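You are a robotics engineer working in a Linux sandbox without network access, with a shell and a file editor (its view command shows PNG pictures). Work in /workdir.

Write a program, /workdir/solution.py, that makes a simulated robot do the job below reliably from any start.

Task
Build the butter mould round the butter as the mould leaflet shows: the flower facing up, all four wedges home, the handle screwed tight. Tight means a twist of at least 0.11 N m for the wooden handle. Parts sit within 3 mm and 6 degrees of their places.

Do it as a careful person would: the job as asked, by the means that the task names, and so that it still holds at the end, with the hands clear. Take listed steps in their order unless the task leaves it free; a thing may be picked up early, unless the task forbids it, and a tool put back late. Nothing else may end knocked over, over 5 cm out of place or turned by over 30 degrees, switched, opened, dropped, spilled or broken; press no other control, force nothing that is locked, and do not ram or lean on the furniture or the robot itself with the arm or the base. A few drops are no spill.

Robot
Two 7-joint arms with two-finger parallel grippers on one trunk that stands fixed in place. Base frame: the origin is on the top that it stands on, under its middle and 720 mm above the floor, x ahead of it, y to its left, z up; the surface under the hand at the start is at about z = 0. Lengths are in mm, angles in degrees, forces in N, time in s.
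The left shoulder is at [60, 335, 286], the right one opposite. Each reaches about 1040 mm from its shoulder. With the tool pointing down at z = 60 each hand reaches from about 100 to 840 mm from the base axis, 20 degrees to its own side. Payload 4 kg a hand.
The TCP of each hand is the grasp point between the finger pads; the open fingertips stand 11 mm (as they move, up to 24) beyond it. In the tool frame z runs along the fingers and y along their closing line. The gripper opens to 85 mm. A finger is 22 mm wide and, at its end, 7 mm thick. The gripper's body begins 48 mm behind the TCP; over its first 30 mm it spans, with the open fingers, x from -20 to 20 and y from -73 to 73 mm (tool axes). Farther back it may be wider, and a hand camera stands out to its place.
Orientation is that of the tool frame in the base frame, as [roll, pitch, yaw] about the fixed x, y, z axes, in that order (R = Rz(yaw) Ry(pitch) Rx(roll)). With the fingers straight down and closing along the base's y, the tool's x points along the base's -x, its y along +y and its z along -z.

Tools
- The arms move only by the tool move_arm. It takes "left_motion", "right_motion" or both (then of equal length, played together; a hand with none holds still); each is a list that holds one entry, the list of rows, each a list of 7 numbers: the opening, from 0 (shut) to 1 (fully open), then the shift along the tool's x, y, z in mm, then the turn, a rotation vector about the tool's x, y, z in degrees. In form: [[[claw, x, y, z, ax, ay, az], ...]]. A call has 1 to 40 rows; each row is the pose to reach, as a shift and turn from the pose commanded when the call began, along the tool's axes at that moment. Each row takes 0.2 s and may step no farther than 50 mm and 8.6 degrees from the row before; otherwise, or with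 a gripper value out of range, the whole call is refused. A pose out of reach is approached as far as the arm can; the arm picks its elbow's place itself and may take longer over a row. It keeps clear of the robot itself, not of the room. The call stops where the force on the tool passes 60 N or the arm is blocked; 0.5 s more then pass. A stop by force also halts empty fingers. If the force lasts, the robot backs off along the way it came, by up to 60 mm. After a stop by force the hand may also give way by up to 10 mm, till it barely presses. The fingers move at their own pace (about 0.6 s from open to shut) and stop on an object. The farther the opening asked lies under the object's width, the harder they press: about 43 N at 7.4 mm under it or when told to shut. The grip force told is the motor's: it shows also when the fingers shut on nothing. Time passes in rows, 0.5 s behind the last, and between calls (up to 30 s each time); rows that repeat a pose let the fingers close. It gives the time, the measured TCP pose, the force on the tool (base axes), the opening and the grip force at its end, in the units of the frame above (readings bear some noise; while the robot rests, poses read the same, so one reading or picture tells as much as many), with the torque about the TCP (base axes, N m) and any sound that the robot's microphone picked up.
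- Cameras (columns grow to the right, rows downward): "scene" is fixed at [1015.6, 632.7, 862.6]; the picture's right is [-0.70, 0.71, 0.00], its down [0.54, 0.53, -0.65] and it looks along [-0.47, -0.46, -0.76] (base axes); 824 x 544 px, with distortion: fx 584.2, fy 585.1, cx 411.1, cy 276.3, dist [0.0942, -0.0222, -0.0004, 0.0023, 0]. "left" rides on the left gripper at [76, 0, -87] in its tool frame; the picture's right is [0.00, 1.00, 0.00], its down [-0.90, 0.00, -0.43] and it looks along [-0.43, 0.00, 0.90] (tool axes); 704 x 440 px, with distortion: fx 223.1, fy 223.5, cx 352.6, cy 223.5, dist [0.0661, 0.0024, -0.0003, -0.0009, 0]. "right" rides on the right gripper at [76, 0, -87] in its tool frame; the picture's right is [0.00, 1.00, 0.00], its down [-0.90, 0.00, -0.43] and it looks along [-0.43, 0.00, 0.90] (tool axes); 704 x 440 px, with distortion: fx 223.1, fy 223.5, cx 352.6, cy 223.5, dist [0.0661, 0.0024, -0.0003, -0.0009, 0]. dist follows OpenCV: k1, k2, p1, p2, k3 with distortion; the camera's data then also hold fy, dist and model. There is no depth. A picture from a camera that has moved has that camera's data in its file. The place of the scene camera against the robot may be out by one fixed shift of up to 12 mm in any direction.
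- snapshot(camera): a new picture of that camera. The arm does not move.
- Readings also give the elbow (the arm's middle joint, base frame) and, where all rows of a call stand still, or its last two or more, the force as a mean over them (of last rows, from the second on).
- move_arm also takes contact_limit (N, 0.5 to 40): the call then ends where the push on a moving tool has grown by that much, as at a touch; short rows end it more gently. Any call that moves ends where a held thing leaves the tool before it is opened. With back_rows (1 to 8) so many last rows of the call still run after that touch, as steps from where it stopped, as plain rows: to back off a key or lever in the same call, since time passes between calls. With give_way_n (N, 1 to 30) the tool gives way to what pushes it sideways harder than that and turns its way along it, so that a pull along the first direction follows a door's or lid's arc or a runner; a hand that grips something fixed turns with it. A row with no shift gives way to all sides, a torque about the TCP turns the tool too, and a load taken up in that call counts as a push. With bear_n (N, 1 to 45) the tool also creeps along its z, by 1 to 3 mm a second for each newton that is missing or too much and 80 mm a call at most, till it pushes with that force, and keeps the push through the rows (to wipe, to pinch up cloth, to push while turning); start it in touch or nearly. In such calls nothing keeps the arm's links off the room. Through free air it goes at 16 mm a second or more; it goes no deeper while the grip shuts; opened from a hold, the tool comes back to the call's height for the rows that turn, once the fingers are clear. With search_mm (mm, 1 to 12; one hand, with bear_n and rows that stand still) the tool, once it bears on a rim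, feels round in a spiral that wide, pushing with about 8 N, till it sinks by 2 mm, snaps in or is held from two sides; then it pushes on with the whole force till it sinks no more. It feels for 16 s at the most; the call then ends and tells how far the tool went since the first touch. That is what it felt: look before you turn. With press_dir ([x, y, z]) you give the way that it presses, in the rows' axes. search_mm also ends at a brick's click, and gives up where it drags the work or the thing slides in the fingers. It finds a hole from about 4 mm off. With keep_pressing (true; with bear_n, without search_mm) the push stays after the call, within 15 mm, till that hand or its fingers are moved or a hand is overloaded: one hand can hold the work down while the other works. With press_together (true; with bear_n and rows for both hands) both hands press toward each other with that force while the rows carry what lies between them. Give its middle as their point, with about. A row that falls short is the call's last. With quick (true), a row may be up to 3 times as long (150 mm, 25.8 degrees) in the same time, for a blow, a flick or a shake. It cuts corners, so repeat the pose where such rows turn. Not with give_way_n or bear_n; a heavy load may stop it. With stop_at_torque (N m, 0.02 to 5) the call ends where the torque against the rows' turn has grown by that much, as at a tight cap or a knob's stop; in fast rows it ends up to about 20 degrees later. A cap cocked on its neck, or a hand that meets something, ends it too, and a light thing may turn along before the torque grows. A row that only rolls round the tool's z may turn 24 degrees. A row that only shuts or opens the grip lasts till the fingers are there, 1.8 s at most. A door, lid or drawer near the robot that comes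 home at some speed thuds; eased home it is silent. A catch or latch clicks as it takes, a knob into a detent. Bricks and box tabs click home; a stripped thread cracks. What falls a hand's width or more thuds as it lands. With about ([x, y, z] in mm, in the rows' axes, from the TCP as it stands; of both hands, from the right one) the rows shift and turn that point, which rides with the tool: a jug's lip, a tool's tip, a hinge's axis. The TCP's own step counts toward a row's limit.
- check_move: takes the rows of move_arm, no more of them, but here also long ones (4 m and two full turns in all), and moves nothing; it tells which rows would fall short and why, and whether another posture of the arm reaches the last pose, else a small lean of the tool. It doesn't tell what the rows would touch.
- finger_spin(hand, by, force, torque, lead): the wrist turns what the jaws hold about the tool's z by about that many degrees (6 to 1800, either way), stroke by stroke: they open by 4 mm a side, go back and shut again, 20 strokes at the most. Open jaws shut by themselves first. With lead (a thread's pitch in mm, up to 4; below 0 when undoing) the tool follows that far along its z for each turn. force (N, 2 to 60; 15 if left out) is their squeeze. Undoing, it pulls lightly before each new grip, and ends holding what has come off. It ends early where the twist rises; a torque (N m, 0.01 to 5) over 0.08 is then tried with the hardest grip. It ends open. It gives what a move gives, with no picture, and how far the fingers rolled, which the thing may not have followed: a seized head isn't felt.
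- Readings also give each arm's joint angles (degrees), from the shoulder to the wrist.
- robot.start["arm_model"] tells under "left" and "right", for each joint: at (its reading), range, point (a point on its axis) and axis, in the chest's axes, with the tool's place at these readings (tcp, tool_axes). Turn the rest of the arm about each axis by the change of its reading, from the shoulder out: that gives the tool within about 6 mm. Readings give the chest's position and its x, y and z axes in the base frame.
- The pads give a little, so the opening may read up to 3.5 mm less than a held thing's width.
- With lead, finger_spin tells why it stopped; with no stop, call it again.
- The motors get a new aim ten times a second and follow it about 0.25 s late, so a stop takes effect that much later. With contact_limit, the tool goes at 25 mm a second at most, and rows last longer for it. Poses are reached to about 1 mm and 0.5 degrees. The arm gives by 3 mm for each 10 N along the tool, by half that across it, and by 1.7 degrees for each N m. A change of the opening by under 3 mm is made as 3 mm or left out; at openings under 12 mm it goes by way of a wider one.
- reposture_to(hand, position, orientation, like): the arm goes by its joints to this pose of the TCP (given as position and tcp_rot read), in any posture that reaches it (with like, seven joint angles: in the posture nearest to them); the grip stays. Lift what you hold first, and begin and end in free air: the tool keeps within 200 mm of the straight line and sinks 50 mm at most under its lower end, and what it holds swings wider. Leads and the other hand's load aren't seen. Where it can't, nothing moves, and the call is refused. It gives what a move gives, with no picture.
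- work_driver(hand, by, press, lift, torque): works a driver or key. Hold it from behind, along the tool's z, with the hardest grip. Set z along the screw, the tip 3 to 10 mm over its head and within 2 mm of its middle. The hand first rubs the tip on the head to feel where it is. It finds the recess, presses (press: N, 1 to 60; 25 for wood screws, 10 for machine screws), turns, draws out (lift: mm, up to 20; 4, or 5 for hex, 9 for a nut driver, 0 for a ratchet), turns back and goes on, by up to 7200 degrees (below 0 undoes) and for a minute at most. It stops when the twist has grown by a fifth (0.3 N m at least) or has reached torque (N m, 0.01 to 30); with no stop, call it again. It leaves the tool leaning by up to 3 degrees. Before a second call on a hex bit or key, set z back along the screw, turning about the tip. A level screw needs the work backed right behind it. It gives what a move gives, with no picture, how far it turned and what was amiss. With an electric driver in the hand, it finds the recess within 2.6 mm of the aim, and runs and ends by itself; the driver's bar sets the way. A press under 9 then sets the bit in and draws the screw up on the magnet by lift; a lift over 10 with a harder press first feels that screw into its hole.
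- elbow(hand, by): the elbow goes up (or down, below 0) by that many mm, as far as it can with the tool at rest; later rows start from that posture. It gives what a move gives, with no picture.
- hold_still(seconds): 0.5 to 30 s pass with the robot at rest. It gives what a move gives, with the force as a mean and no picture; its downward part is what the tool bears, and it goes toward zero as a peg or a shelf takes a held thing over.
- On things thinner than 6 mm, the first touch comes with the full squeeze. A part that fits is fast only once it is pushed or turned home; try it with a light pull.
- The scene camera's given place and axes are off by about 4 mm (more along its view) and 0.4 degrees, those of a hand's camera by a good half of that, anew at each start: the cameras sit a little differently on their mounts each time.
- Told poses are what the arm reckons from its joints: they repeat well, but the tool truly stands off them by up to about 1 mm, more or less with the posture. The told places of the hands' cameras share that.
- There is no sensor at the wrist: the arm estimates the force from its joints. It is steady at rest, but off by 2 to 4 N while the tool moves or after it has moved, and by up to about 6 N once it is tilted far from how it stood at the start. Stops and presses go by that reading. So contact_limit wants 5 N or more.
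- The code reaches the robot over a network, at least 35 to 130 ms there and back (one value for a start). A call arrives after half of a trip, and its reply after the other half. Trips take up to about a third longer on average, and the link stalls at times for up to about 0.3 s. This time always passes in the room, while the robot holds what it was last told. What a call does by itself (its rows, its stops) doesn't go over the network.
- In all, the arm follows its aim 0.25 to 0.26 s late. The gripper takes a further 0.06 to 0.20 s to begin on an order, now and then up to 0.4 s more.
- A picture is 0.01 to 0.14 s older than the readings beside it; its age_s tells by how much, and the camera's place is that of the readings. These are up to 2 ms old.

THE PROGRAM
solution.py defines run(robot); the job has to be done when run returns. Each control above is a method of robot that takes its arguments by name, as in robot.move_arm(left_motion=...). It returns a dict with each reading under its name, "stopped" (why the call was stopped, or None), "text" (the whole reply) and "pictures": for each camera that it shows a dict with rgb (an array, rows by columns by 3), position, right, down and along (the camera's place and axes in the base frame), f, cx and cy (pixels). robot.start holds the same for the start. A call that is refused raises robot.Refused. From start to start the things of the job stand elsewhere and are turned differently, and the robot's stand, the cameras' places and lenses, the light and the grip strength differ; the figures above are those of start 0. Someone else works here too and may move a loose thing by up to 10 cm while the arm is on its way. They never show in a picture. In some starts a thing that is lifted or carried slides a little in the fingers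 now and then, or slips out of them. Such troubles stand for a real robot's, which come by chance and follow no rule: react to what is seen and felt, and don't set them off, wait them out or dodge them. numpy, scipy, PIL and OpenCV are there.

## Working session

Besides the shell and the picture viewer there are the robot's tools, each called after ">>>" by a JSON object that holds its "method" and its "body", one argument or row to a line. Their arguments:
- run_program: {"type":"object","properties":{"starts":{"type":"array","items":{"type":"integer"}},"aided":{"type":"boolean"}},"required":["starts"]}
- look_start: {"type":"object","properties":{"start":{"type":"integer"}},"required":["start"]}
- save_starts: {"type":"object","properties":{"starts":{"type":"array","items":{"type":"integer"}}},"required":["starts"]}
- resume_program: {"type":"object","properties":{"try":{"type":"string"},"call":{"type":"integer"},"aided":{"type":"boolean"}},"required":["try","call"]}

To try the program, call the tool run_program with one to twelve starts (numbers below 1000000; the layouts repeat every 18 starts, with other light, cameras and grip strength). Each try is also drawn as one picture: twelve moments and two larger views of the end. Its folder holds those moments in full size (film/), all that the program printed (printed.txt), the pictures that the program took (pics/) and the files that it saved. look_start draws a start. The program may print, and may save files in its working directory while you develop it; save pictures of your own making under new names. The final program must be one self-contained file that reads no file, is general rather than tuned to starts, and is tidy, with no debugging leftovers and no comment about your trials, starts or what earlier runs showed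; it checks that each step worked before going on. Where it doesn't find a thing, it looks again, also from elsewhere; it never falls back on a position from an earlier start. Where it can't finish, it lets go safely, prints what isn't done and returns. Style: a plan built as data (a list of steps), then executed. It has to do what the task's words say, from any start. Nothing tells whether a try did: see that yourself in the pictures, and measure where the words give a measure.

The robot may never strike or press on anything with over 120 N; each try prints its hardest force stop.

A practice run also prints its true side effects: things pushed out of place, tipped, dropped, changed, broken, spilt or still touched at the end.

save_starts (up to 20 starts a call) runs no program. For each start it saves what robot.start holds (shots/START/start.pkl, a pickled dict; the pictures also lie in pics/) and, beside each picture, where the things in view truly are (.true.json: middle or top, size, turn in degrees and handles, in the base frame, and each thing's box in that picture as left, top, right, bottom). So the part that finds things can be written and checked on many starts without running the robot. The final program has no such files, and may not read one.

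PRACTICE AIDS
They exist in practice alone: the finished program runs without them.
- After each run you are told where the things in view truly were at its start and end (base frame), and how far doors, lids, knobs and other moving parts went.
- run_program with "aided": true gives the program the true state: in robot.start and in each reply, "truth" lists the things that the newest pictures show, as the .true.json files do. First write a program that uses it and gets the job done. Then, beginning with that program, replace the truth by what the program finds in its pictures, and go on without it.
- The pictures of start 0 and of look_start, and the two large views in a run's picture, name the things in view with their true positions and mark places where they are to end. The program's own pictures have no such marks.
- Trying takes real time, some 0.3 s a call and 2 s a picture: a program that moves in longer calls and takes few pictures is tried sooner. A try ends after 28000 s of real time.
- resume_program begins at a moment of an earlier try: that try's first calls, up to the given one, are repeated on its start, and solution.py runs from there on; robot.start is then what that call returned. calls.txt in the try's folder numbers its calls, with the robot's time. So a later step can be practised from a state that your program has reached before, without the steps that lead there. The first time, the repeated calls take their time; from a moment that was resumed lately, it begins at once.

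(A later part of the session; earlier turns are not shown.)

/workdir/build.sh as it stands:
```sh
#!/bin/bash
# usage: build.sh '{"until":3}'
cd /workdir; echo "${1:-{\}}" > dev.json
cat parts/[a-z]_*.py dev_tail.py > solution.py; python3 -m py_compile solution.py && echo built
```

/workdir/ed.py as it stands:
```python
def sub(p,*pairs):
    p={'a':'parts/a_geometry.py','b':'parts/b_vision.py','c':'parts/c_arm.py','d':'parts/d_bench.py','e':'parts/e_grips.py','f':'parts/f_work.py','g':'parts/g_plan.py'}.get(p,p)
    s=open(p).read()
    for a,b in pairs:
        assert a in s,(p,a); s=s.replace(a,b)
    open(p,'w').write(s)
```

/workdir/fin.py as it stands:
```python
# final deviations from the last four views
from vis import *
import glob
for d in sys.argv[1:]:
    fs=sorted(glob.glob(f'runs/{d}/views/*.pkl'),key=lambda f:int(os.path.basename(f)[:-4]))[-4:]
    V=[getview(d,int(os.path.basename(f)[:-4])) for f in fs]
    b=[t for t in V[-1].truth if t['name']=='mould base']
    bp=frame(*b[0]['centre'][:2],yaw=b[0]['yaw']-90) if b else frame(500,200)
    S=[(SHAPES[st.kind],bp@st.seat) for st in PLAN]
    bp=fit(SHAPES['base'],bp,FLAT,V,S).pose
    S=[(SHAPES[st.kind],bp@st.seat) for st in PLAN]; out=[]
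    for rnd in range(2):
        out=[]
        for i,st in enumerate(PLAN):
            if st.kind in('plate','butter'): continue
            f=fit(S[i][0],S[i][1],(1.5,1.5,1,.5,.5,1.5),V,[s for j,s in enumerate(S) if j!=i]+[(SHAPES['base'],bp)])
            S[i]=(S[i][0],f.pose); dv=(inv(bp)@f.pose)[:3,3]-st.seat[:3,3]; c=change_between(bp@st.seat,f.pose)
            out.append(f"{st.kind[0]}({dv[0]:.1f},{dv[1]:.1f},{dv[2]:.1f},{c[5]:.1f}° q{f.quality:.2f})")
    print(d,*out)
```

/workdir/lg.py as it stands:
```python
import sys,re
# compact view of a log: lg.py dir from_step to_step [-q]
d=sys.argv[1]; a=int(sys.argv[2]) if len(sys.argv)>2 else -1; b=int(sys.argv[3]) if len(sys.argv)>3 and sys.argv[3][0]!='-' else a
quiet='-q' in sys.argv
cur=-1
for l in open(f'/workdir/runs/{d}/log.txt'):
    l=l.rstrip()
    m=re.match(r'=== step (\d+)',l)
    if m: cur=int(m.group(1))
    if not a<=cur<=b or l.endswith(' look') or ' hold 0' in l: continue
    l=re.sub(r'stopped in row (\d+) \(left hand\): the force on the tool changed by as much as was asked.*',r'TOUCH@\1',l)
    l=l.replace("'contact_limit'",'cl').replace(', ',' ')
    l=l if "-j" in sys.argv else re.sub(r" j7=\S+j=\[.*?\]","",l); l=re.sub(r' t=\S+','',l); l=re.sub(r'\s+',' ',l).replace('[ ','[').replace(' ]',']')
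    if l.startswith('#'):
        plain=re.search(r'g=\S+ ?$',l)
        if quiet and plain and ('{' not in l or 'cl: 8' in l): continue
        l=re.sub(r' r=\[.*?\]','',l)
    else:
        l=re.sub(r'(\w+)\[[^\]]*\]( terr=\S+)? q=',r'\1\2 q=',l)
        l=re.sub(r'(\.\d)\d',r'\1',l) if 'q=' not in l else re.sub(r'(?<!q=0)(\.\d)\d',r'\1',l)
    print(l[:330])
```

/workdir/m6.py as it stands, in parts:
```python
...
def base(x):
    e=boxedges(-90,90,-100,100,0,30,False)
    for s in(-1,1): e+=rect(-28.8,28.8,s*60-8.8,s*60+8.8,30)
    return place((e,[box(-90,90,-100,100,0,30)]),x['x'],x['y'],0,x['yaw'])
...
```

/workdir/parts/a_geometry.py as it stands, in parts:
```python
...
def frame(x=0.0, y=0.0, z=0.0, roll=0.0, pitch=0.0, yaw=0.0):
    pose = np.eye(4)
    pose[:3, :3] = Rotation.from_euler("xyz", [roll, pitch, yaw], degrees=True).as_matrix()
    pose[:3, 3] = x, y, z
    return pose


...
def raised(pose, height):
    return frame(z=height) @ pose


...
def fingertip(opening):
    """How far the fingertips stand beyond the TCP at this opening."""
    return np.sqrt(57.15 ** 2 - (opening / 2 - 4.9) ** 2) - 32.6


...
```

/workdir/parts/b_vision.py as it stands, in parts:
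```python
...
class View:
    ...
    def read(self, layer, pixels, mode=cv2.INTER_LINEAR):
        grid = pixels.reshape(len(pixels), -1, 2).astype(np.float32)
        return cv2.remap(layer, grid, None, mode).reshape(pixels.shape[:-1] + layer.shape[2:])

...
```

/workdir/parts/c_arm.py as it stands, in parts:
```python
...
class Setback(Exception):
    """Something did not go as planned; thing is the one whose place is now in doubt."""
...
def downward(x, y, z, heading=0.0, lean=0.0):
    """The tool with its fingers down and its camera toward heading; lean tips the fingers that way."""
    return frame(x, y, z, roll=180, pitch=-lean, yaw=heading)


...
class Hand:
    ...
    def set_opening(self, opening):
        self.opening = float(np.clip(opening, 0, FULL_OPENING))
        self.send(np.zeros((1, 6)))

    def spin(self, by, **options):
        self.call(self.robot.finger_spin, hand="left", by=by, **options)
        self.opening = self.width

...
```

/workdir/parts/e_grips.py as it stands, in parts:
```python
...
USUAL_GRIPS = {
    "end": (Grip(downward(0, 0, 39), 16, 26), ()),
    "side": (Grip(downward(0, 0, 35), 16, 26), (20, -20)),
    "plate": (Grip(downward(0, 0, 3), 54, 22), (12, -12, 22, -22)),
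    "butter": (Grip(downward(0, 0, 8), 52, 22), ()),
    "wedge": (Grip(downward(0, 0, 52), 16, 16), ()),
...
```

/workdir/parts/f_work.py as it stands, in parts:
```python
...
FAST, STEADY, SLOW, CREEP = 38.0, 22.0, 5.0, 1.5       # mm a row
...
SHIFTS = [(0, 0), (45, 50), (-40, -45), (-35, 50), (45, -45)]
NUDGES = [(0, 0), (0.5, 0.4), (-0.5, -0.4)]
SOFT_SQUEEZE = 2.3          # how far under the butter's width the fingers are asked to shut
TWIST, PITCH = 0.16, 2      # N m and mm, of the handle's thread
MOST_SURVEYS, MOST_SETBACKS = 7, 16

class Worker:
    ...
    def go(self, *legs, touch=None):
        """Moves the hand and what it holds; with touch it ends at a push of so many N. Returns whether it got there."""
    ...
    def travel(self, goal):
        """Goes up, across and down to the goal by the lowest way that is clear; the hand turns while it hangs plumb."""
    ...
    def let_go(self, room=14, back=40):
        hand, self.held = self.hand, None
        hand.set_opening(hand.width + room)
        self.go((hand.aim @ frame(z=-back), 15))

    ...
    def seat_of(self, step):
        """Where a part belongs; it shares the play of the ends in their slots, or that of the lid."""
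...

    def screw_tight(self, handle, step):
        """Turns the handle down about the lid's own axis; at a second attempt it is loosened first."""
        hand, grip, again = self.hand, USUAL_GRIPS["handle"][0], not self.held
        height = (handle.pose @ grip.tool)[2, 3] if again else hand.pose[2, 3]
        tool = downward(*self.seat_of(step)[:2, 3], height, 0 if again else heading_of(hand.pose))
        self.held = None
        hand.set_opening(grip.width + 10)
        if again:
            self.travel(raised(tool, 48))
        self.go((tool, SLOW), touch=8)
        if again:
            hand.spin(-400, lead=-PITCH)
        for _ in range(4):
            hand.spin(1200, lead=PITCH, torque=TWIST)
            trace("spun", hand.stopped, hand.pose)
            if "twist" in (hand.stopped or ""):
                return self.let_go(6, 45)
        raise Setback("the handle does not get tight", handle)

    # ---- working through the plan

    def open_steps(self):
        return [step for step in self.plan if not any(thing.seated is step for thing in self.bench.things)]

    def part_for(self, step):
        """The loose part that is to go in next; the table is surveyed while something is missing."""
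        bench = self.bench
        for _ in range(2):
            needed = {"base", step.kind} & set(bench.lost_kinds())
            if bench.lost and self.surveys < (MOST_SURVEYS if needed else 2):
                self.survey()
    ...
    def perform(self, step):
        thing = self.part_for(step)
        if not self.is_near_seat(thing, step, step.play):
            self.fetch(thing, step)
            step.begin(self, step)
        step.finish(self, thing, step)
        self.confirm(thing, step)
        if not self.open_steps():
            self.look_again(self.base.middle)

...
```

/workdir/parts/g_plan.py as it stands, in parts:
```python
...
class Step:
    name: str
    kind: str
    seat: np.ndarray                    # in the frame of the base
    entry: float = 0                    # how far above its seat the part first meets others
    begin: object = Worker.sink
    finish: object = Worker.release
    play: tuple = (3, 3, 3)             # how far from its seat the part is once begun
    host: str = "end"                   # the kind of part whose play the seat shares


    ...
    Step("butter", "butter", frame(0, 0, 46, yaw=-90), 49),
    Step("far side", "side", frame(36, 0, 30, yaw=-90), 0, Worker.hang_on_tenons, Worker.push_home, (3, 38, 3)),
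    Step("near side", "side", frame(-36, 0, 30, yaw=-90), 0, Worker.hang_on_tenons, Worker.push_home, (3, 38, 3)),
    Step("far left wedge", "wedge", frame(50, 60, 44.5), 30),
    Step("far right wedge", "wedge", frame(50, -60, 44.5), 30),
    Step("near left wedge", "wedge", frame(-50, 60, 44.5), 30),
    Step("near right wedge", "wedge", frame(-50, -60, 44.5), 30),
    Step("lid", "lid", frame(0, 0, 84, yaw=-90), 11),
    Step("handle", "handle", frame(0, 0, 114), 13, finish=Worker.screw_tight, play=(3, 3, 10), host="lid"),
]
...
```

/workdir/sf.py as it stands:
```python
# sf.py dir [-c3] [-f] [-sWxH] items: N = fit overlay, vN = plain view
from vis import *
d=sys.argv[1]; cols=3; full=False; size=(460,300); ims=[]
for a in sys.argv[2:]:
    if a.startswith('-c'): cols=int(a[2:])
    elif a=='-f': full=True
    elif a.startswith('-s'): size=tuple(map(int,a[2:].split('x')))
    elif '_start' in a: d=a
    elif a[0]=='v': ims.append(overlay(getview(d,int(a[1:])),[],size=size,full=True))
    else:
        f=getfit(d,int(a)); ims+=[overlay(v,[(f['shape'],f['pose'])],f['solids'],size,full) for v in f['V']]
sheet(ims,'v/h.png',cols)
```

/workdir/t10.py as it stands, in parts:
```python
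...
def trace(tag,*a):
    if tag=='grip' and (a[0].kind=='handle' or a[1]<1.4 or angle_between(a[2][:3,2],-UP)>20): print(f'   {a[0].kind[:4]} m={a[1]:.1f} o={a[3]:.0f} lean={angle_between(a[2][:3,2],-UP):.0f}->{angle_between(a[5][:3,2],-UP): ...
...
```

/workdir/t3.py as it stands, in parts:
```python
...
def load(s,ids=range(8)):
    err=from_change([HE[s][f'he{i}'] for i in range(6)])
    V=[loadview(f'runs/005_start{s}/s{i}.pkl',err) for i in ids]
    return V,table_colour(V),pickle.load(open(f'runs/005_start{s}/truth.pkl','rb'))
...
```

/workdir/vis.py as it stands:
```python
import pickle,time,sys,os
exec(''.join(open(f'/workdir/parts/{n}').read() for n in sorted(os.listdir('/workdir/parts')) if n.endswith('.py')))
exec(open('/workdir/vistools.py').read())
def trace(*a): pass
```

>>> {"method": "run_program", "body": {
  "starts": [5,6,7,8],
  "aided": true
}}

```text
start 5: the program ran to its end; ended at 675 s after 322 calls; force stops 0; side effects: none; picture: runs/019_start5/film.png
truly, at the start (base frame, mm): mould end middle [474.0, -78.0, 46.0], turned -172.0 degrees; mould side middle [593.0, -61.0, 43.0], turned 98.0 degrees; mould end middle [415.0, -86.0, 46.0], turned -172.0 degrees; mould side middle [534.0, -69.0, 43.0], turned 98.0 degrees; locking wedge middle [622.0, 396.0, 47.0], turned 88.0 degrees; locking wedge middle [623.0, 442.0, 47.0], turned 88.0 degrees; locking wedge middle [625.0, 488.0, 47.0], turned 88.0 degrees; locking wedge middle [626.0, 534.0, 47.0], turned 88.0 degrees; flower plate middle [647.0, 300.0, 14.0], turned -104.0 degrees; cold butter block middle [527.0, 468.0, 29.0], turned 178.0 degrees; mould lid middle [530.0, 553.0, 32.0], turned 178.0 degrees; wooden handle middle [668.0, 434.0,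 17.0], turned 40.0 degrees; butter board middle [519.0, 469.0, 21.0], turned 88.0 degrees; mould wall board middle [509.0, -73.0, 5.0], turned 98.0 degrees; mould leaflet middle [254.0, 232.0, 133.0], turned 90.0 degrees; mould base middle [500.0, 200.0, 15.0], turned 90.0 degrees
truly, at the end (base frame, mm): mould end middle [501.0, 260.0, 60.0], turned -91.0 degrees; mould side middle [538.0, 200.0, 63.0], turned 89.0 degrees; mould end middle [500.0, 140.0, 60.0], turned -91.0 degrees; mould side middle [463.0, 202.0, 63.0], turned 89.0 degrees; locking wedge middle [552.0, 260.0, 80.0], turned 89.0 degrees; locking wedge middle [551.0, 139.0, 80.0], turned 89.0 degrees; locking wedge middle [450.0, 262.0, 80.0], turned 89.0 degrees; locking wedge middle [449.0, 141.0, 80.0], turned 89.0 degrees; flower plate middle [500.0, 200.0, 38.0], turned 90.0 degrees; mould lid middle [501.0, 202.0, 105.0], turned 88.0 degrees; wooden handle middle [501.0, 202.0, 140.0], turned -1.0 degrees; butter board middle [519.0, 469.0, 21.0], turned 88.0 degrees; mould base middle [500.0, 200.0, 15.0], turned 90.0 degrees; mould leaflet middle [254.0, 232.0, 133.0], turned 90.0 degrees
The mould is built.
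cpu 105 calls 322

start 6: the program ran to its end; ended at 685 s after 335 calls; force stops 0; side effects: none; picture: runs/019_start6/film.png
truly, at the start (base frame, mm): mould end middle [480.0, -69.0, 46.0], turned -179.0 degrees; mould side middle [600.0, -67.0, 43.0], turned 91.0 degrees; mould end middle [420.0, -70.0, 46.0], turned -179.0 degrees; mould side middle [540.0, -68.0, 43.0], turned 91.0 degrees; locking wedge middle [614.0, 396.0, 47.0], turned 90.0 degrees; locking wedge middle [614.0, 442.0, 47.0], turned 90.0 degrees; locking wedge middle [614.0, 488.0, 47.0], turned 90.0 degrees; locking wedge middle [614.0, 534.0, 47.0], turned 90.0 degrees; flower plate middle [543.0, 351.0, 18.0], turned -176.0 degrees; cold butter block middle [517.0, 465.0, 29.0], turned 180.0 degrees; mould lid middle [517.0, 550.0, 32.0], turned 180.0 degrees; wooden handle middle [427.0, 352.0, 27.0], turned 143.0 degrees; butter board middle [509.0, 465.0, 21.0], turned 90.0 degrees; mould wall board middle [515.0, -68.0, 5.0], turned 91.0 degrees; mould leaflet middle [261.0, 228.0, 133.0], turned 96.0 degrees; mould base middle [500.0, 200.0, 15.0], turned 90.0 degrees
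truly, at the end (base frame, mm): mould end middle [501.0, 261.0, 60.0], turned -91.0 degrees; mould side middle [463.0, 202.0, 63.0], turned 89.0 degrees; mould end middle [499.0, 141.0, 60.0], turned -91.0 degrees; mould side middle [537.0, 201.0, 63.0], turned 90.0 degrees; locking wedge middle [551.0, 260.0, 80.0], turned 90.0 degrees; locking wedge middle [550.0, 139.0, 80.0], turned 89.0 degrees; locking wedge middle [451.0, 263.0, 80.0], turned 89.0 degrees; locking wedge middle [449.0, 142.0, 80.0], turned 89.0 degrees; mould lid middle [499.0, 203.0, 105.0], turned 89.0 degrees; wooden handle middle [499.0, 203.0, 140.0], turned 41.0 degrees; butter board middle [509.0, 465.0, 21.0], turned 90.0 degrees; mould base middle [500.0, 200.0, 15.0], turned 90.0 degrees; mould leaflet middle [261.0, 228.0, 133.0], turned 96.0 degrees
The mould is built.
cpu 111 calls 335

start 7: the program ran to its end; ended at 697 s after 352 calls; force stops 0; side effects: none; picture: runs/019_start7/film.png
truly, at the start (base frame, mm): mould end middle [476.0, -52.0, 46.0], turned -176.0 degrees; mould side middle [595.0, -43.0, 43.0], turned 94.0 degrees; mould end middle [416.0, -57.0, 46.0], turned -176.0 degrees; mould side middle [535.0, -48.0, 43.0], turned 94.0 degrees; locking wedge middle [597.0, 396.0, 47.0], turned 91.0 degrees; locking wedge middle [596.0, 442.0, 47.0], turned 91.0 degrees; locking wedge middle [595.0, 488.0, 47.0], turned 91.0 degrees; locking wedge middle [594.0, 534.0, 47.0], turned 91.0 degrees; flower plate middle [500.0, 378.0, 18.0], turned -179.0 degrees; cold butter block middle [498.0, 463.0, 29.0], turned -179.0 degrees; mould lid middle [497.0, 548.0, 32.0], turned -179.0 degrees; wooden handle middle [398.0, 600.0, 20.0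], turned 86.0 degrees; butter board middle [490.0, 463.0, 21.0], turned 91.0 degrees; mould wall board middle [511.0, -50.0, 5.0], turned 94.0 degrees; mould base middle [500.0, 200.0, 15.0], turned 90.0 degrees; bottled plums jar middle [564.0, 920.0, 283.0], turned -12.0 degrees
truly, at the end (base frame, mm): mould end middle [501.0, 261.0, 60.0], turned -91.0 degrees; mould side middle [463.0, 202.0, 63.0], turned 89.0 degrees; mould end middle [499.0, 140.0, 60.0], turned -91.0 degrees; mould side middle [538.0, 201.0, 63.0], turned 89.0 degrees; locking wedge middle [552.0, 260.0, 80.0], turned 89.0 degrees; locking wedge middle [550.0, 140.0, 80.0], turned 89.0 degrees; locking wedge middle [450.0, 261.0, 80.0], turned 89.0 degrees; locking wedge middle [449.0, 141.0, 80.0], turned 89.0 degrees; mould lid middle [500.0, 202.0, 105.0], turned 87.0 degrees; wooden handle middle [500.0, 202.0, 140.0], turned -59.0 degrees; butter board middle [490.0, 463.0, 21.0], turned 91.0 degrees; mould base middle [500.0, 200.0, 15.0], turned 90.0 degrees; mould leaflet middle [242.0, 219.0, 133.0], turned 89.0 degrees
Setback: the butter has slipped.
The mould is built.
cpu 116 calls 352

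start 8: the program ran to its end; ended at 716 s after 358 calls; force stops 0; side effects: none; picture: runs/019_start8/film.png
truly, at the start (base frame, mm): mould end middle [482.0, -50.0, 46.0], turned 164.0 degrees; mould side middle [597.0, -84.0, 43.0], turned 74.0 degrees; mould end middle [424.0, -33.0, 46.0], turned 164.0 degrees; mould side middle [539.0, -67.0, 43.0], turned 74.0 degrees; locking wedge middle [600.0, 383.0, 47.0], turned 91.0 degrees; locking wedge middle [600.0, 429.0, 47.0], turned 91.0 degrees; locking wedge middle [599.0, 475.0, 47.0], turned 91.0 degrees; locking wedge middle [599.0, 521.0, 47.0], turned 91.0 degrees; flower plate middle [659.0, 303.0, 8.0], turned 62.0 degrees; cold butter block middle [503.0, 451.0, 29.0], turned -179.0 degrees; mould lid middle [502.0, 536.0, 32.0], turned -179.0 degrees; wooden handle middle [673.0, 557.0, 17.0], turned -48.0 degrees; mould leaflet middle [246.0, 215.0, 133.0], turned 89.0 degrees; mould wall board middle [515.0, -60.0, 5.0], turned 74.0 degrees; butter board middle [495.0, 451.0, 21.0], turned 91.0 degrees; mould base middle [500.0, 200.0, 15.0], turned 90.0 degrees
truly, at the end (base frame, mm): mould end middle [500.0, 140.0, 60.0], turned -91.0 degrees; mould side middle [463.0, 201.0, 63.0], turned 90.0 degrees; mould end middle [501.0, 260.0, 60.0], turned -90.0 degrees; mould side middle [537.0, 200.0, 63.0], turned 89.0 degrees; locking wedge middle [551.0, 260.0, 80.0], turned 89.0 degrees; locking wedge middle [551.0, 139.0, 80.0], turned 89.0 degrees; locking wedge middle [450.0, 261.0, 80.0], turned 90.0 degrees; locking wedge middle [449.0, 141.0, 80.0], turned 89.0 degrees; mould lid middle [501.0, 201.0, 105.0], turned 89.0 degrees; wooden handle middle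 [501.0, 201.0, 140.0], turned -30.0 degrees; butter board middle [495.0, 451.0, 21.0], turned 91.0 degrees; mould base middle [500.0, 200.0, 15.0], turned 90.0 degrees; mould leaflet middle [246.0, 215.0, 133.0], turned 89.0 degrees
Setback: the near right wedge does not go into its place.
The mould is built.
cpu 103 calls 358
```

```bash
cd /workdir && python3 fin.py 019_start5 019_start6 019_start7 019_start8 | sed 's/ q0...//g'; for s in 5 6 7 8; do grep -E "confirm: lid" runs/019_start$s/log.txt | cut -c1-150|tail -1; grep -B2 -A3 " fing " runs/019_start$s/log.txt | grep "^#" | sed -E 's/t=\S+ //; s/\{[^}]*\}//; s/w=.*g=\S+//; s/the twist.*for fingers/TW/; s/stopped.*//' | cut -c1-160 | head -5; done
```

```text
019_start5 e(0.7,-0.2,0.7,-1.1°) e(-0.5,0.3,0.5,-1.1°) s(1.3,0.2,0.3,-0.9°) s(-2.1,1.9,0.2,-1.0°) w(0.7,-0.1,0.4,0.6°) w(-0.1,0.0,0.3,-0.5°) w(0.9,1.7,0.0,-1.5°) w(-0.7,1.4,-0.0,-1.6°) l(0.8,1.5,1.0,-1.9°) h(0.4,2.1,0.3,-0.5°)
019_start6 e(0.7,0.2,0.6,-0.9°) e(-0.6,0.0,0.4,-1.1°) s(0.7,0.4,-0.0,-0.4°) s(-0.9,2.3,0.2,-1.3°) w(0.3,0.5,0.4,0.6°) w(-0.3,-0.8,0.0,0.1°) w(1.7,2.2,0.2,-0.5°) w(-0.9,2.1,-0.2,-2.2°) l(-0.9,2.2,0.7,-0.9°) h(-1.4,2.9,0.4,-0.2°)
019_start7 e(1.1,-0.0,0.6,-0.9°) e(-0.6,-0.2,0.4,-0.9°) s(1.5,0.7,-0.6,-0.9°) s(-1.9,2.0,0.2,-1.1°) w(1.6,0.4,-0.1,3.2°) w(-0.4,-0.8,0.6,-0.6°) w(0.9,1.9,0.1,0.3°) w(-2.1,1.6,-0.7,-2.4°) l(-0.3,1.7,0.8,-3.4°) h(-1.0,1.6,0.3,-0.5°)
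019_start8 e(1.1,-0.2,0.9,-0.3°) e(0.1,-0.2,0.6,-0.9°) s(0.7,0.2,0.5,-0.7°) s(-0.8,1.6,0.9,-0.7°) w(1.5,-0.1,0.0,-0.8°) w(0.1,-0.7,0.3,-1.0°) w(1.1,0.5,0.5,-0.9°) w(0.1,1.5,0.1,-1.8°) l(1.2,0.6,1.2,-0.8°) h(0.4,0.4,0.6,0.3°)
  confirm: lid[501.3  199.78  84.02  -0.33  -0.06 -90.03] terr=1.1 q=0.80 l=80 n=105 [502.24 199.3   83.72   0.46  -0.12 -90.28] [ 0.19  0.91 -0.41  0
#305 move 1  p=[503.5 199.8 165.1] r=[179.8 -0.1 0.1] F=[0.0 -0.3 0.2]  32 -26 95 16 56] 
#306 move 2  p=[500.7 199.5 165.2] r=[-179.9 0.3 0.1] F=[-0.7 -0.4 -0.2]  32 -26 95 16 57] 
#307 fing 0  p=[501.6 201.0 161.5] r=[179.8 0.0 130.5] F=[0.7 -1.1 -0.3]  45 -64 95 44 68]  fingers rolled: 950.0 strokes: 6
#308 fing 0  p=[500.6 201.4 161.4] r=[-180.0 -0.2 -124.7] F=[0.5 -1.3 0.5]  34 -37 96 23 58] TW rolled: 120.0 strokes: 3 
#309 move 1  p=[500.6 201.4 161.3] r=[-180.0 -0.2 -124.6] F=[0.4 -1.2 0.8]  34 -37 96 23 58] 
  confirm: lid[501.14 200.25  84.3   -0.07  -0.1  -89.83] terr=1.0 q=0.79 l=79 n=106 [501.55 199.98  83.95   0.24  -0.37 -90.21] [ 0.22  0.57 -0.3   0
#292 move 1  p=[502.0 200.6 164.8] r=[-179.7 -0.1 0.7] F=[-0.3 0.7 -0.2]  32 -27 96 17 57] 
#293 move 2  p=[500.7 200.9 164.7] r=[179.8 0.1 0.7] F=[0.3 -0.2 -1.2]  32 -27 96 16 57] 
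#294 fing 0  p=[499.5 202.8 160.3] r=[179.5 0.7 130.1] F=[-2.7 -0.1 -0.1]  45 -65 97 45 67]  fingers rolled: 950.0 strokes: 6
#295 fing 0  p=[499.0 202.4 159.9] r=[-179.4 0.3 -125.6] F=[-2.2 1.0 0.6]  34 -37 97 24 57] TW rolled: 120.0 strokes: 3 
#296 move 1  p=[498.9 202.4 159.9] r=[-179.4 0.3 -125.6] F=[-2.2 1.0 0.6]  34 -37 97 24 57] 
  confirm: lid[501.37 199.19  84.51  -0.34  -0.01 -90.26] terr=1.3 q=0.79 l=79 n=106 [501.94 198.86  83.78   0.35   0.03 -90.16] [ 0.34  0.3  -0.63  0
#335 move 1  p=[501.2 198.2 165.1] r=[-179.3 0.6 -0.3] F=[0.5 1.4 -0.2]  30 -8 95 5 56] 
#336 move 2  p=[501.1 199.9 164.9] r=[179.5 0.0 -0.4] F=[-0.5 2.8 -2.0]  29 -9 96 5 55] 
#337 fing 0  p=[500.0 200.9 162.0] r=[179.6 0.1 129.7] F=[0.6 1.4 0.0]  45 -64 96 44 68]  fingers rolled: 950.0 strokes: 6
#338 fing 0  p=[499.1 200.6 161.4] r=[-179.4 0.7 -126.2] F=[-0.8 2.6 0.6]  34 -37 97 24 57] TW rolled: 120.0 strokes: 3 
#339 move 1  p=[499.1 200.6 161.4] r=[-179.4 0.7 -126.2] F=[-0.7 2.7 0.6]  34 -37 97 24 57] 
  confirm: lid[501.19 200.2   84.07  -0.2   -0.03 -90.12] terr=0.9 q=0.80 l=80 n=105 [501.87 199.75  83.66   0.45  -0.14 -90.31] [ 0.32  0.9  -0.63  0
#341 move 1  p=[502.4 199.0 165.3] r=[179.7 -0.2 0.0] F=[-1.5 0.4 2.7]  29 -10 96 6 55] 
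#342 move 2  p=[500.9 199.6 165.4] r=[-179.8 -0.1 0.0] F=[-0.3 0.7 0.4]  29 -10 96 6 55] 
#343 fing 0  p=[501.0 199.7 161.3] r=[-179.8 0.9 129.8] F=[-0.9 -0.3 -0.4]  46 -65 96 44 67]  fingers rolled: 950.0 strokes: 6
#344 fing 0  p=[500.7 200.1 161.0] r=[-179.4 -0.1 -127.6] F=[-2.1 0.4 -0.1]  34 -38 96 24 57] TW rolled: 120.0 strokes: 3 
#345 move 1  p=[500.7 200.2 161.0] r=[-179.4 -0.1 -127.6] F=[-2.0 0.3 -0.2]  34 -38 96 24 57] 
```

```bash
cd /workdir && python3 lg.py 019_start7 3 3 | grep -v host | head -24 | cut -c1-200; python3 lg.py 019_start8 9 9 -q | grep -v "base:" | head -24| cut -c1-200
```

```text
=== step 3 butter (resume at call 80) cpu 67
 grip: butter[499.6 462.4 10.0 -0.0 -0.0 0.8] terr=1.8 1.4 [499.6 462.4 38.5 179.9 -0.0 0.8] 74 [500.6 198.6 46.4 0.0 0.0 -90.2] [500.6 198.6 75. -179.9 0.0 -90.2]
#81 move 15 p=[445.9 427.4 112.5] F=[0.0 -1.0 -0.4] w=73.9 g=0.1
#83 move 4 p=[500.4 462.7 88.4] F=[0.5 -0.6 0.6] w=73.9 g=0.0
 inspect: butter terr=1.8 q=0.72 l=60 n=167 [499.0 462.4 8.5 0.0 0. 0.9] fit#26
#85 move 2 p=[499.2 461.9 87.6] F=[2.2 0.9 0.2] w=73.9 g=0.1
#86 move 13 {cl: 8} p=[499.6 462.3 36.7] F=[-1.1 0.8 0.2] w=73.9 g=0.0
#87 move 1 p=[499.7 462.4 36.9] F=[-0.9 0.7 0.6] w=49.6 g=4.0
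#88 move 2 p=[499.7 462.4 36.9] F=[-0.9 0.6 0.8] w=49.6 g=4.3
#89 move 4 p=[499.4 462.7 51.3] F=[0.5 -0.7 -2.3] w=49.6 g=4.5
#90 move 20 p=[499.7 341.6 136.3] F=[1.2 2.4 -0.7] w=48.3 g=0.1 stopped in row 12 (left hand): the held thing left the tool; the commanded pose is now the measured one
#91 move 1 p=[499.8 341.4 136.4] F=[-0.1 2.4 -0.6] w=48.3 g=0.1
 SETBACK the butter has slipped (resume at call 91) cpu 68
#92 move 2 p=[499.9 341.5 136.4] F=[-0.1 2.5 -0.7] w=48.3 g=0.0
#93 move 1 p=[499.9 341.5 136.4] F=[-0.1 2.5 -0.6] w=48.3 g=0.0
#94 move 5 p=[499.7 341.2 176.7] F=[0.2 -0.5 -0.3] w=48.3 g=0.1
#95 move 20 p=[537.7 421.7 170.2] F=[-1.0 0.9 -1.2] w=85.1 g=0.2
#97 move 14 p=[487.2 421.8 177.9] F=[-0.8 1.4 1.0] w=85.1 g=0.0
#99 move 6 p=[547.5 322.1 177.9] F=[0.0 1.7 -1.5] w=85.1 g=0.1
#101 move 15 p=[486.5 312.1 177.7] F=[0.2 3.6 0.9] w=85.1 g=0.0
 found: butter terr=1.1 q=0.75 l=51 n=327 [501.0 387.8 9.7 -0.0 -0.0 -22.8]
 hunted#102 13s lost: []
 review: end terr=1.1 q=0.78 l=84 n=563 [500.3 259.0 24.4 -0.0 -0.1 -0.1]
 review: wedge terr=2.4 q=0.66 l=44 n=117 [597.8 395.0 11.4 -0.0 0.0 5.7]
=== step 9 near right wedge (resume at call 216) cpu 83
 grip: wedge[599.0 520.7 11.8 -0. -0.0 5.5] terr=0.4 1.4 [598.9 520.7 88.3 180. -0.0 5.5] 32 [449.8 139.1 44.9 -0.0 0.0 -0.3] [450.0 139.3 121.3 179.9 0.0 -0.3]
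 inspect: wedge terr=0.4 q=0.73 l=72 n=81 [598.5 521.0 11.9 0.0 -0.0 1.9] fit#104
 held: wedge terr=0.9 q=0.78 l=78 n=48 [448.1 139.1 102.6 -0.0 0.3 -0.3] 0.8 [-1.2 -0.0 -0.6 -0.1 0.6 0.6] fit#105
 held: wedge terr=0.3 q=0.76 l=76 n=41 [449.3 139.9 78.7 -0.0 0.4 -0.4] 0.7 [-1.1 -0.0 -1.2 -0.0 0.9 0.9] fit#109
#229 move 22 {cl: 6} p=[449.9 139.7 140.9] F=[0.9 -0.2 -0.8] w=16.0 g=31.0 TOUCH@14
 down: [0.1 -0.0 19.0 0.1 -0.1 -0.2]
 held: wedge terr=1.2 q=0.80 l=80 n=49 [449.2 139.8 102.6 -0.0 0.4 -0.0] 0.8 [-0.9 -0.0 -0.9 0.0 0.8 0.5] fit#113
 held: wedge terr=1.0 q=0.79 l=79 n=38 [450.3 139.3 78.2 -0.3 0.0 -0.0] 0.7 [-0.8 -0.0 -1.4 0. 1.1 0.5] fit#117
#235 move 20 {cl: 6} p=[450.6 140.5 140.9] F=[0.9 -0.6 1.3] w=16.0 g=31.1 TOUCH@12
 down: [-0.1 0.1 18.8 -0.3 -0.1 0.0]
 held: wedge terr=1.7 q=0.81 l=81 n=49 [449.8 139.9 102.4 0.1 0.3 0.0] 0.8 [-0.2 -0.0 0.2 0.0 -0.7 0.2] fit#121
 held: wedge terr=1.7 q=0.79 l=79 n=41 [450.5 139.3 78.8 0.1 0.3 -0.0] 0.7 [-0.9 0.1 -1.1 -0.0 0.9 0.6] fit#125
#241 move 22 {cl: 6} p=[450.9 138.7 141.4] F=[-1.8 -1.5 2.5] w=16.0 g=31.4 TOUCH@14
 down: [0.2 -0.1 19.2 0.1 0.2 -0.0]
 SETBACK the near right wedge does not go into its place (resume at call 243) cpu 88
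 held: wedge terr=2.2 q=0.71 l=71 n=49 [599.8 521.1 53.4 -0.1 -0.2 29.7] 0.7 [-1.7 0.0 1.8 0.2 0.9 -0.5] fit#129
 rack: rack terr=1.0 q=0.69 l=69 n=151 [494.3 450.5 -0. 0. -0. 0.6] fit#130
#247 move 23 {cl: 6} p=[599.0 521.0 95.2] F=[-0.6 -0.9 0.3] w=16.0 g=30.6 TOUCH@21
 review: base terr=0.6 q=0.64 l=74 n=554 [500.1 199.7 -0.1 -0.0 0.0 -0.1]
 review: wedge terr=1.8 q=0.61 l=49 n=161 [550.8 259.9 44.2 -0.0 0.1 -0.8]
 review: wedge terr=0.8 q=0.55 l=48 n=135 [451.4 260.1 44.4 -0.0 0.0 2.1]
 review: wedge terr=0.9 q=0.62 l=64 n=152 [549.7 139.5 44.6 -0.0 0.1 2.2]
=== step 9 near right wedge (resume at call 258) cpu 90
```

```bash
cd /workdir && for s in 5 6 7 8; do grep -E "confirm: side|settled|  home:|touched" runs/019_start$s/log.txt | sed -E 's/side\[[^]]*\] terr=\S+ //; s/ l=[0-9]+ n=[0-9]+//; s/ +/ /g; s/fit#.*//; s/(\.[0-9])[0-9]/\1/g' | grep -v "home\|touched" | tr '\n' ' ' | cut -c1-420; echo; done; python3 - <<'E'
import pickle,glob,os,re
for s in (5,6,7,8):
    d=f'runs/019_start{s}'
    n=[int(m) for m in re.findall(r'step 11 handle \(resume at call (\d+)',open(d+'/log.txt').read())][0]
    f=max((int(os.path.basename(f)[:-4]),f) for f in glob.glob(d+'/views/*.pkl') if int(os.path.basename(f)[:-4])<n)[1]
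    print(s,[(x['name'][6:10],*x['centre'][:2],x['yaw']) for x in pickle.load(open(f,'rb'))['truth'] if x['name'] in('mould side','mould end','mould lid')])
E
grep "base:host" runs/019_start8/log.txt | sed -n '/fit#10[5-9]\|fit#1[1-4]/p' | awk '{print $0}' | sed -E 's/end\[[^]]*\]//; s/ +/ /g' | cut -c1-90 | grep " 1[34][0-9]\."; python3 sf.py 018_start2 019_start8 -c2 -s600x400 v228 v240
```

```text
 settled: q=0.7 [579.9 199.7 30.1 0. 0. -90.3] [ 0.1 -0.3 -0. 0. 0. -0.1]   confirm: q=0.7 [536.7 200.1 29.2 -0.2 -0.0 -89.8 ] [-0.3 0.4 -0.8 -0.2 -0. 0.1]   settled: q=0.7 [420.3 200.5 30.3 0. 0. -90.2] [ 0.1 -0.4 -0. 0. 0. 0.1]   confirm: q=0.8 [463.9 199.8 33.8 0.2 -0.7 -90.4] [-0.0 -0.5 3.5 0.2 -0.6 -0.2]   confirm: q=0.7 [464.3 200.2 31.3 0.0 0.1 -90.3] [-0.5 0.1 1. 0.0 0.2 -0.3]  

 settled: q=0.7 [580.1 199.2 30.4 0. 0. -89.8] [-0.2 -0.8 -0. 0. 0. -0.1]   confirm: q=0.7 [536.7 199.0 28.8 0.0 0.2 -90. ] [ 1.1 0.7 -1.0 -0.0 0.1 -0.4 ]   settled: q=0.7 [419.6 199.5 30.4 0. 0. -89.8] [ 0.2 -0.2 -0. 0. 0. -0.0]   confirm: q=0.8 [464.9 199.7 29.5 0.0 -0.0 -89.6] [ 0.2 0.4 -0.3 0.0 0.0 -0.0]  

 settled: q=0.7 [581.0 198.7 30.6 0. 0. -90.4] [-0.0 -0.2 -0. 0. 0. 0.1]   confirm: q=0.6 [537.0 197.9 30.0 0.3 -0.2 -90.3] [ 0.3 0.5 -0.3 0.2 -0.3 -0.0]   settled: q=0.6 [420.8 199.3 30.7 -0. 0. -90.1] [ 0.6 0.3 -0. -0. 0. -0.0]   confirm: q=0.7 [463.8 196.7 35.0 0.2 -0.4 -90.5] [-0.9 -0.9 4.2 0.2 -0.5 -0.3 ]   confirm: q=0.6 [464.5 196.7 30.4 0.0 0.4 -90.6 ] [-0.7 -0.8 -0.4 0.0 0.3 -0.5]  

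 settled: q=0.7 [580.2 200.2 30.3 -0. 0. -90.2] [-0.3 0.6 -0. -0. 0. -0.0]   confirm: q=0.6 [536.2 199.9 30.0 -0.0 -0.2 -90.3] [-0.1 0.6 -0.4 0.0 -0.1 0. ]   settled: q=0.6 [419.6 199.7 30.3 0. 0. -89.8] [ 0.7 -0.1 -0. 0. 0. 0.1]   confirm: q=0.8 [464.3 199.4 29.3 0.0 -0.2 -90.5] [ 0.4 0.3 -0.9 0.0 -0.1 -0.2]  

5 [('end', 501.0, 260.0, -90.0), ('side', 537.0, 200.0, 90.0), ('end', 501.0, 140.0, -90.0), ('side', 464.0, 201.0, 90.0), ('lid', 502.0, 199.0, 90.0)]
6 [('end', 500.0, 261.0, -90.0), ('side', 464.0, 200.0, 90.0), ('end', 501.0, 140.0, -90.0), ('side', 537.0, 202.0, 90.0), ('lid', 501.0, 201.0, 90.0)]
7 [('end', 501.0, 260.0, -90.0), ('side', 464.0, 200.0, 90.0), ('end', 501.0, 140.0, -90.0), ('side', 537.0, 199.0, 90.0), ('lid', 501.0, 200.0, 90.0)]
8 [('end', 501.0, 140.0, -90.0), ('side', 465.0, 200.0, 90.0), ('end', 501.0, 260.0, -90.0), ('side', 537.0, 200.0, 90.0), ('lid', 502.0, 200.0, 90.0)]
 base:host: terr=0.6 q=0.83 l=83 n=62 [500.17 139.27 24.86 -0.3 -0.03 -0.39] [ 0. -0.15 0.
 base:host: terr=0.4 q=0.77 l=77 n=55 [500.07 139.45 24.77 -0.29 -0.07 -0.4 ] [-0.04 -0.1 
 base:host: terr=0.8 q=0.79 l=79 n=62 [500.38 139.21 24.35 -0.28 -0.11 -0.43] [-0.06 0.02 
 base:host: terr=0.8 q=0.77 l=77 n=54 [500.48 139.33 24.55 -0.27 -0.12 -0.27] [ 0.03 -0.01
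 base:host: terr=0.7 q=0.78 l=78 n=62 [500.72 139.26 24.39 -0.26 -0.14 -0.2 ] [ 0.02 -0.01
 base:host: terr=0.8 q=0.78 l=78 n=55 [500.68 139.17 24.39 -0.25 -0.16 -0.25] [-0.06 0.03 
 base:host: terr=0.9 q=0.81 l=81 n=63 [500.62 139.2 24.22 -0.25 -0.17 -0.23] [ 0.06 -0.02 
 base:host: terr=1.0 q=0.77 l=77 n=54 [500.88 139.03 24.32 -0.24 -0.17 -0.19] [ 0.2 0.01 0
 base:host: terr=0.7 q=0.73 l=73 n=48 [500.55 139.74 24.73 -0.25 -0.1 -0.16] [-0.01 0.3 0.
```

View /workdir/v/h.png

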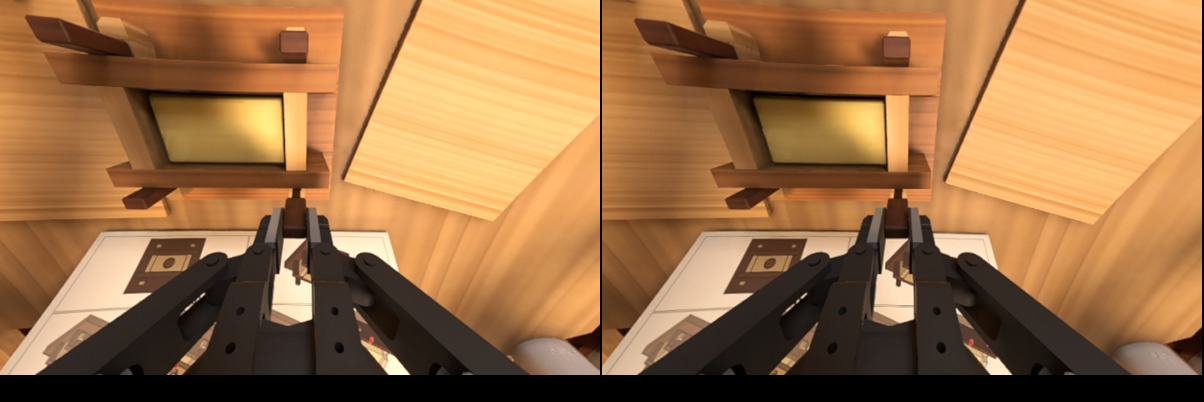

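```bash
cd /workdir && for s in 5 6 7 8; do grep -E "^  base:" runs/019_start$s/log.txt | grep -v host | grep -o "q=[0-9.]*" | sed 's/q=0//' | tr '\n' ' '; echo; done; python3 - <<'E'
from ed import sub
s=open('parts/f_work.py').read()
a=s.index('    def screw_tight('); b=s.index('    # ---- working through the plan')
s=s[:a]+'''    def screw_tight(self, handle, step):
        """Turns the handle down, each stroke from the middle of the mould; at a second attempt it is loosened first."""
        hand, grip, again = self.hand, USUAL_GRIPS["handle"][0], not self.held
        middle = (self.seat_of(step) + self.base.pose @ step.seat)[:2, 3] / 2
        tool = downward(*middle, (handle.pose @ grip.tool if again else hand.pose)[2, 3], 60)
        self.held = None
        hand.set_opening(grip.width + 12)
        if again:
            self.travel(raised(tool @ frame(yaw=STROKE), 48))
            self.go((tool @ frame(yaw=STROKE), SLOW), touch=8)
            hand.spin(-STROKE, lead=-PITCH)
            hand.set_opening(grip.width + 12)
        for stroke in range(12):
            self.go((raised(tool, -PITCH * stroke * STROKE / 360), SLOW))
            hand.spin(STROKE, lead=PITCH, torque=TWIST)
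            trace("spun", hand.stopped, hand.pose)
            if "twist" in (hand.stopped or ""):
                return self.let_go(6, 45)
        raise Setback("the handle does not get tight", handle)

    def close_up(self, handle, step):
        """Pushes the sides, which the twist has spread, back against the ends with the shut fingers."""
        handle.pose, self.hand.opening = self.seat_of(step), 0
        for out in (1, -1):
            before, against = (self.base.pose @ downward(out * x, 0, 84 + fingertip(0)) for x in (63, 55))
            self.travel(raised(before, 25))
            self.go((before, SLOW), (against, CREEP), touch=8)
            self.go((before, SLOW), (raised(before, 25), 15))

'''+s[b:]
open('parts/f_work.py','w').write(s)
sub('f',('''TWIST, PITCH = 0.16, 2      # N m and mm, of the handle's thread
''','''TWIST, PITCH, STROKE = 0.16, 2, 155     # for the handle: N m, mm a turn and degrees at a time
'''),
('NUDGES = [(0, 0), (0.5, 0.4), (-0.5, -0.4)]','NUDGES = [(0, 0), (0.8, 0.4), (-0.5, -0.4)]'),
('''        step.finish(self, thing, step)
''','''        for finish in step.finish:
            finish(self, thing, step)
'''))
sub('g',('finish: object = Worker.release','finish: tuple = (Worker.release,)'),
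('Worker.hang_on_tenons, Worker.push_home, (3, 38, 3)),\n    Step("near','Worker.hang_on_tenons, (Worker.push_home,), (3, 38, 3)),\n    Step("near'),
('Worker.hang_on_tenons, Worker.push_home, (3, 38, 3))','Worker.hang_on_tenons, (Worker.push_home,), (3, 38, 3))'),
('frame(50, 60, 44.5)','frame(50.4, 60, 44.5)'),('frame(50, -60, 44.5)','frame(50.4, -60, 44.5)'),
('frame(-50, 60, 44.5)','frame(-50.4, 60, 44.5, yaw=180)'),('frame(-50, -60, 44.5)','frame(-50.4, -60, 44.5, yaw=180)'),
('finish=Worker.screw_tight, play=(3, 3, 10), host="lid")','Worker.sink, (Worker.screw_tight, Worker.close_up), (3, 3, 10), "lid")'))
E
grep "=== step 11" runs/019_start6/log.txt; ls runs/019_start6/state* | tail -3; ./build.sh '{"patience":3,"resume":"/workdir/runs/019_start6/state245.pkl"}'
```

```text
.85 .80 .84 .81 .78 .72 .75 .75 .76 .75 .77 .75 .78 .75 .82 .74 .72 .71 .78 .68 .60 .79 .82 .80 .77 .73 .73 .67 .70 .70 .66 .75 .63 .65 .65 .65 .67 .69 .68 .63 .73 .74 .50 
.88 .84 .86 .83 .79 .80 .79 .76 .77 .80 .78 .74 .84 .80 .85 .69 .65 .68 .75 .71 .77 .75 .78 .75 .72 .70 .67 .71 .77 .69 .70 .71 .71 .70 .69 .76 .75 .50 .52 .56 .57 
.83 .84 .76 .79 .73 .68 .71 .73 .75 .75 .73 .75 .78 .79 .80 .69 .74 .77 .65 .62 .46 .66 .66 .60 .63 .65 .59 .62 .56 .60 .55 .58 .61 .54 .54 .56 .72 .64 .57 .48 .66 .59 .61 .62 .60 .69 .65 .47 
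.79 .72 .82 .75 .75 .73 .75 .66 .69 .76 .72 .72 .73 .70 .79 .70 .73 .72 .73 .76 .70 .80 .80 .74 .75 .73 .77 .76 .66 .62 .68 .67 .65 .67 .63 .64 .63 .68 .66 .68 .62 .64 .67 .67 .72 .72 .50 
=== step 11 handle (resume at call 250) cpu 87
runs/019_start6/state44.pkl
runs/019_start6/state62.pkl
runs/019_start6/state80.pkl
built
```

```bash
cd /workdir && ./build.sh '{"patience":3,"resume":"/workdir/runs/019_start6/state250.pkl"}'
```

```text
built
```

>>> {"method": "resume_program", "body": {
  "try": "019_start6",
  "call": 250,
  "aided": true
}}

```text
start 6: the program ran to its end; ended at 672 s after 76 calls; force stops 0; side effects: none; picture: runs/020_start6/film.png
truly, at the start (base frame, mm): mould end middle [480.0, -69.0, 46.0], turned -179.0 degrees; mould side middle [600.0, -67.0, 43.0], turned 91.0 degrees; mould end middle [420.0, -70.0, 46.0], turned -179.0 degrees; mould side middle [540.0, -68.0, 43.0], turned 91.0 degrees; locking wedge middle [614.0, 396.0, 47.0], turned 90.0 degrees; locking wedge middle [614.0, 442.0, 47.0], turned 90.0 degrees; locking wedge middle [614.0, 488.0, 47.0], turned 90.0 degrees; locking wedge middle [614.0, 534.0, 47.0], turned 90.0 degrees; flower plate middle [543.0, 351.0, 18.0], turned -176.0 degrees; cold butter block middle [517.0, 465.0, 29.0], turned 180.0 degrees; mould lid middle [517.0, 550.0, 32.0], turned 180.0 degrees; wooden handle middle [427.0, 352.0, 27.0], turned 143.0 degrees; butter board middle [509.0, 465.0, 21.0], turned 90.0 degrees; mould wall board middle [515.0, -68.0, 5.0], turned 91.0 degrees; mould leaflet middle [261.0, 228.0, 133.0], turned 96.0 degrees; mould base middle [500.0, 200.0, 15.0], turned 90.0 degrees
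truly, at the end (base frame, mm): mould end middle [501.0, 260.0, 60.0], turned -91.0 degrees; mould side middle [464.0, 201.0, 63.0], turned 90.0 degrees; mould end middle [501.0, 140.0, 60.0], turned -90.0 degrees; mould side middle [538.0, 199.0, 63.0], turned 89.0 degrees; locking wedge middle [552.0, 259.0, 80.0], turned 89.0 degrees; locking wedge middle [551.0, 139.0, 80.0], turned 90.0 degrees; locking wedge middle [450.0, 260.0, 80.0], turned 89.0 degrees; locking wedge middle [450.0, 140.0, 80.0], turned 90.0 degrees; cold butter block middle [500.0, 198.0, 65.0], turned 90.0 degrees; mould lid middle [501.0, 201.0, 105.0], turned 89.0 degrees; wooden handle middle [501.0, 201.0, 140.0], turned 41.0 degrees; butter board middle [509.0, 465.0, 21.0], turned 90.0 degrees; mould base middle [500.0, 200.0, 15.0], turned 90.0 degrees; mould leaflet middle [261.0, 228.0, 133.0], turned 96.0 degrees
The mould is built.
cpu 25 calls 326
```

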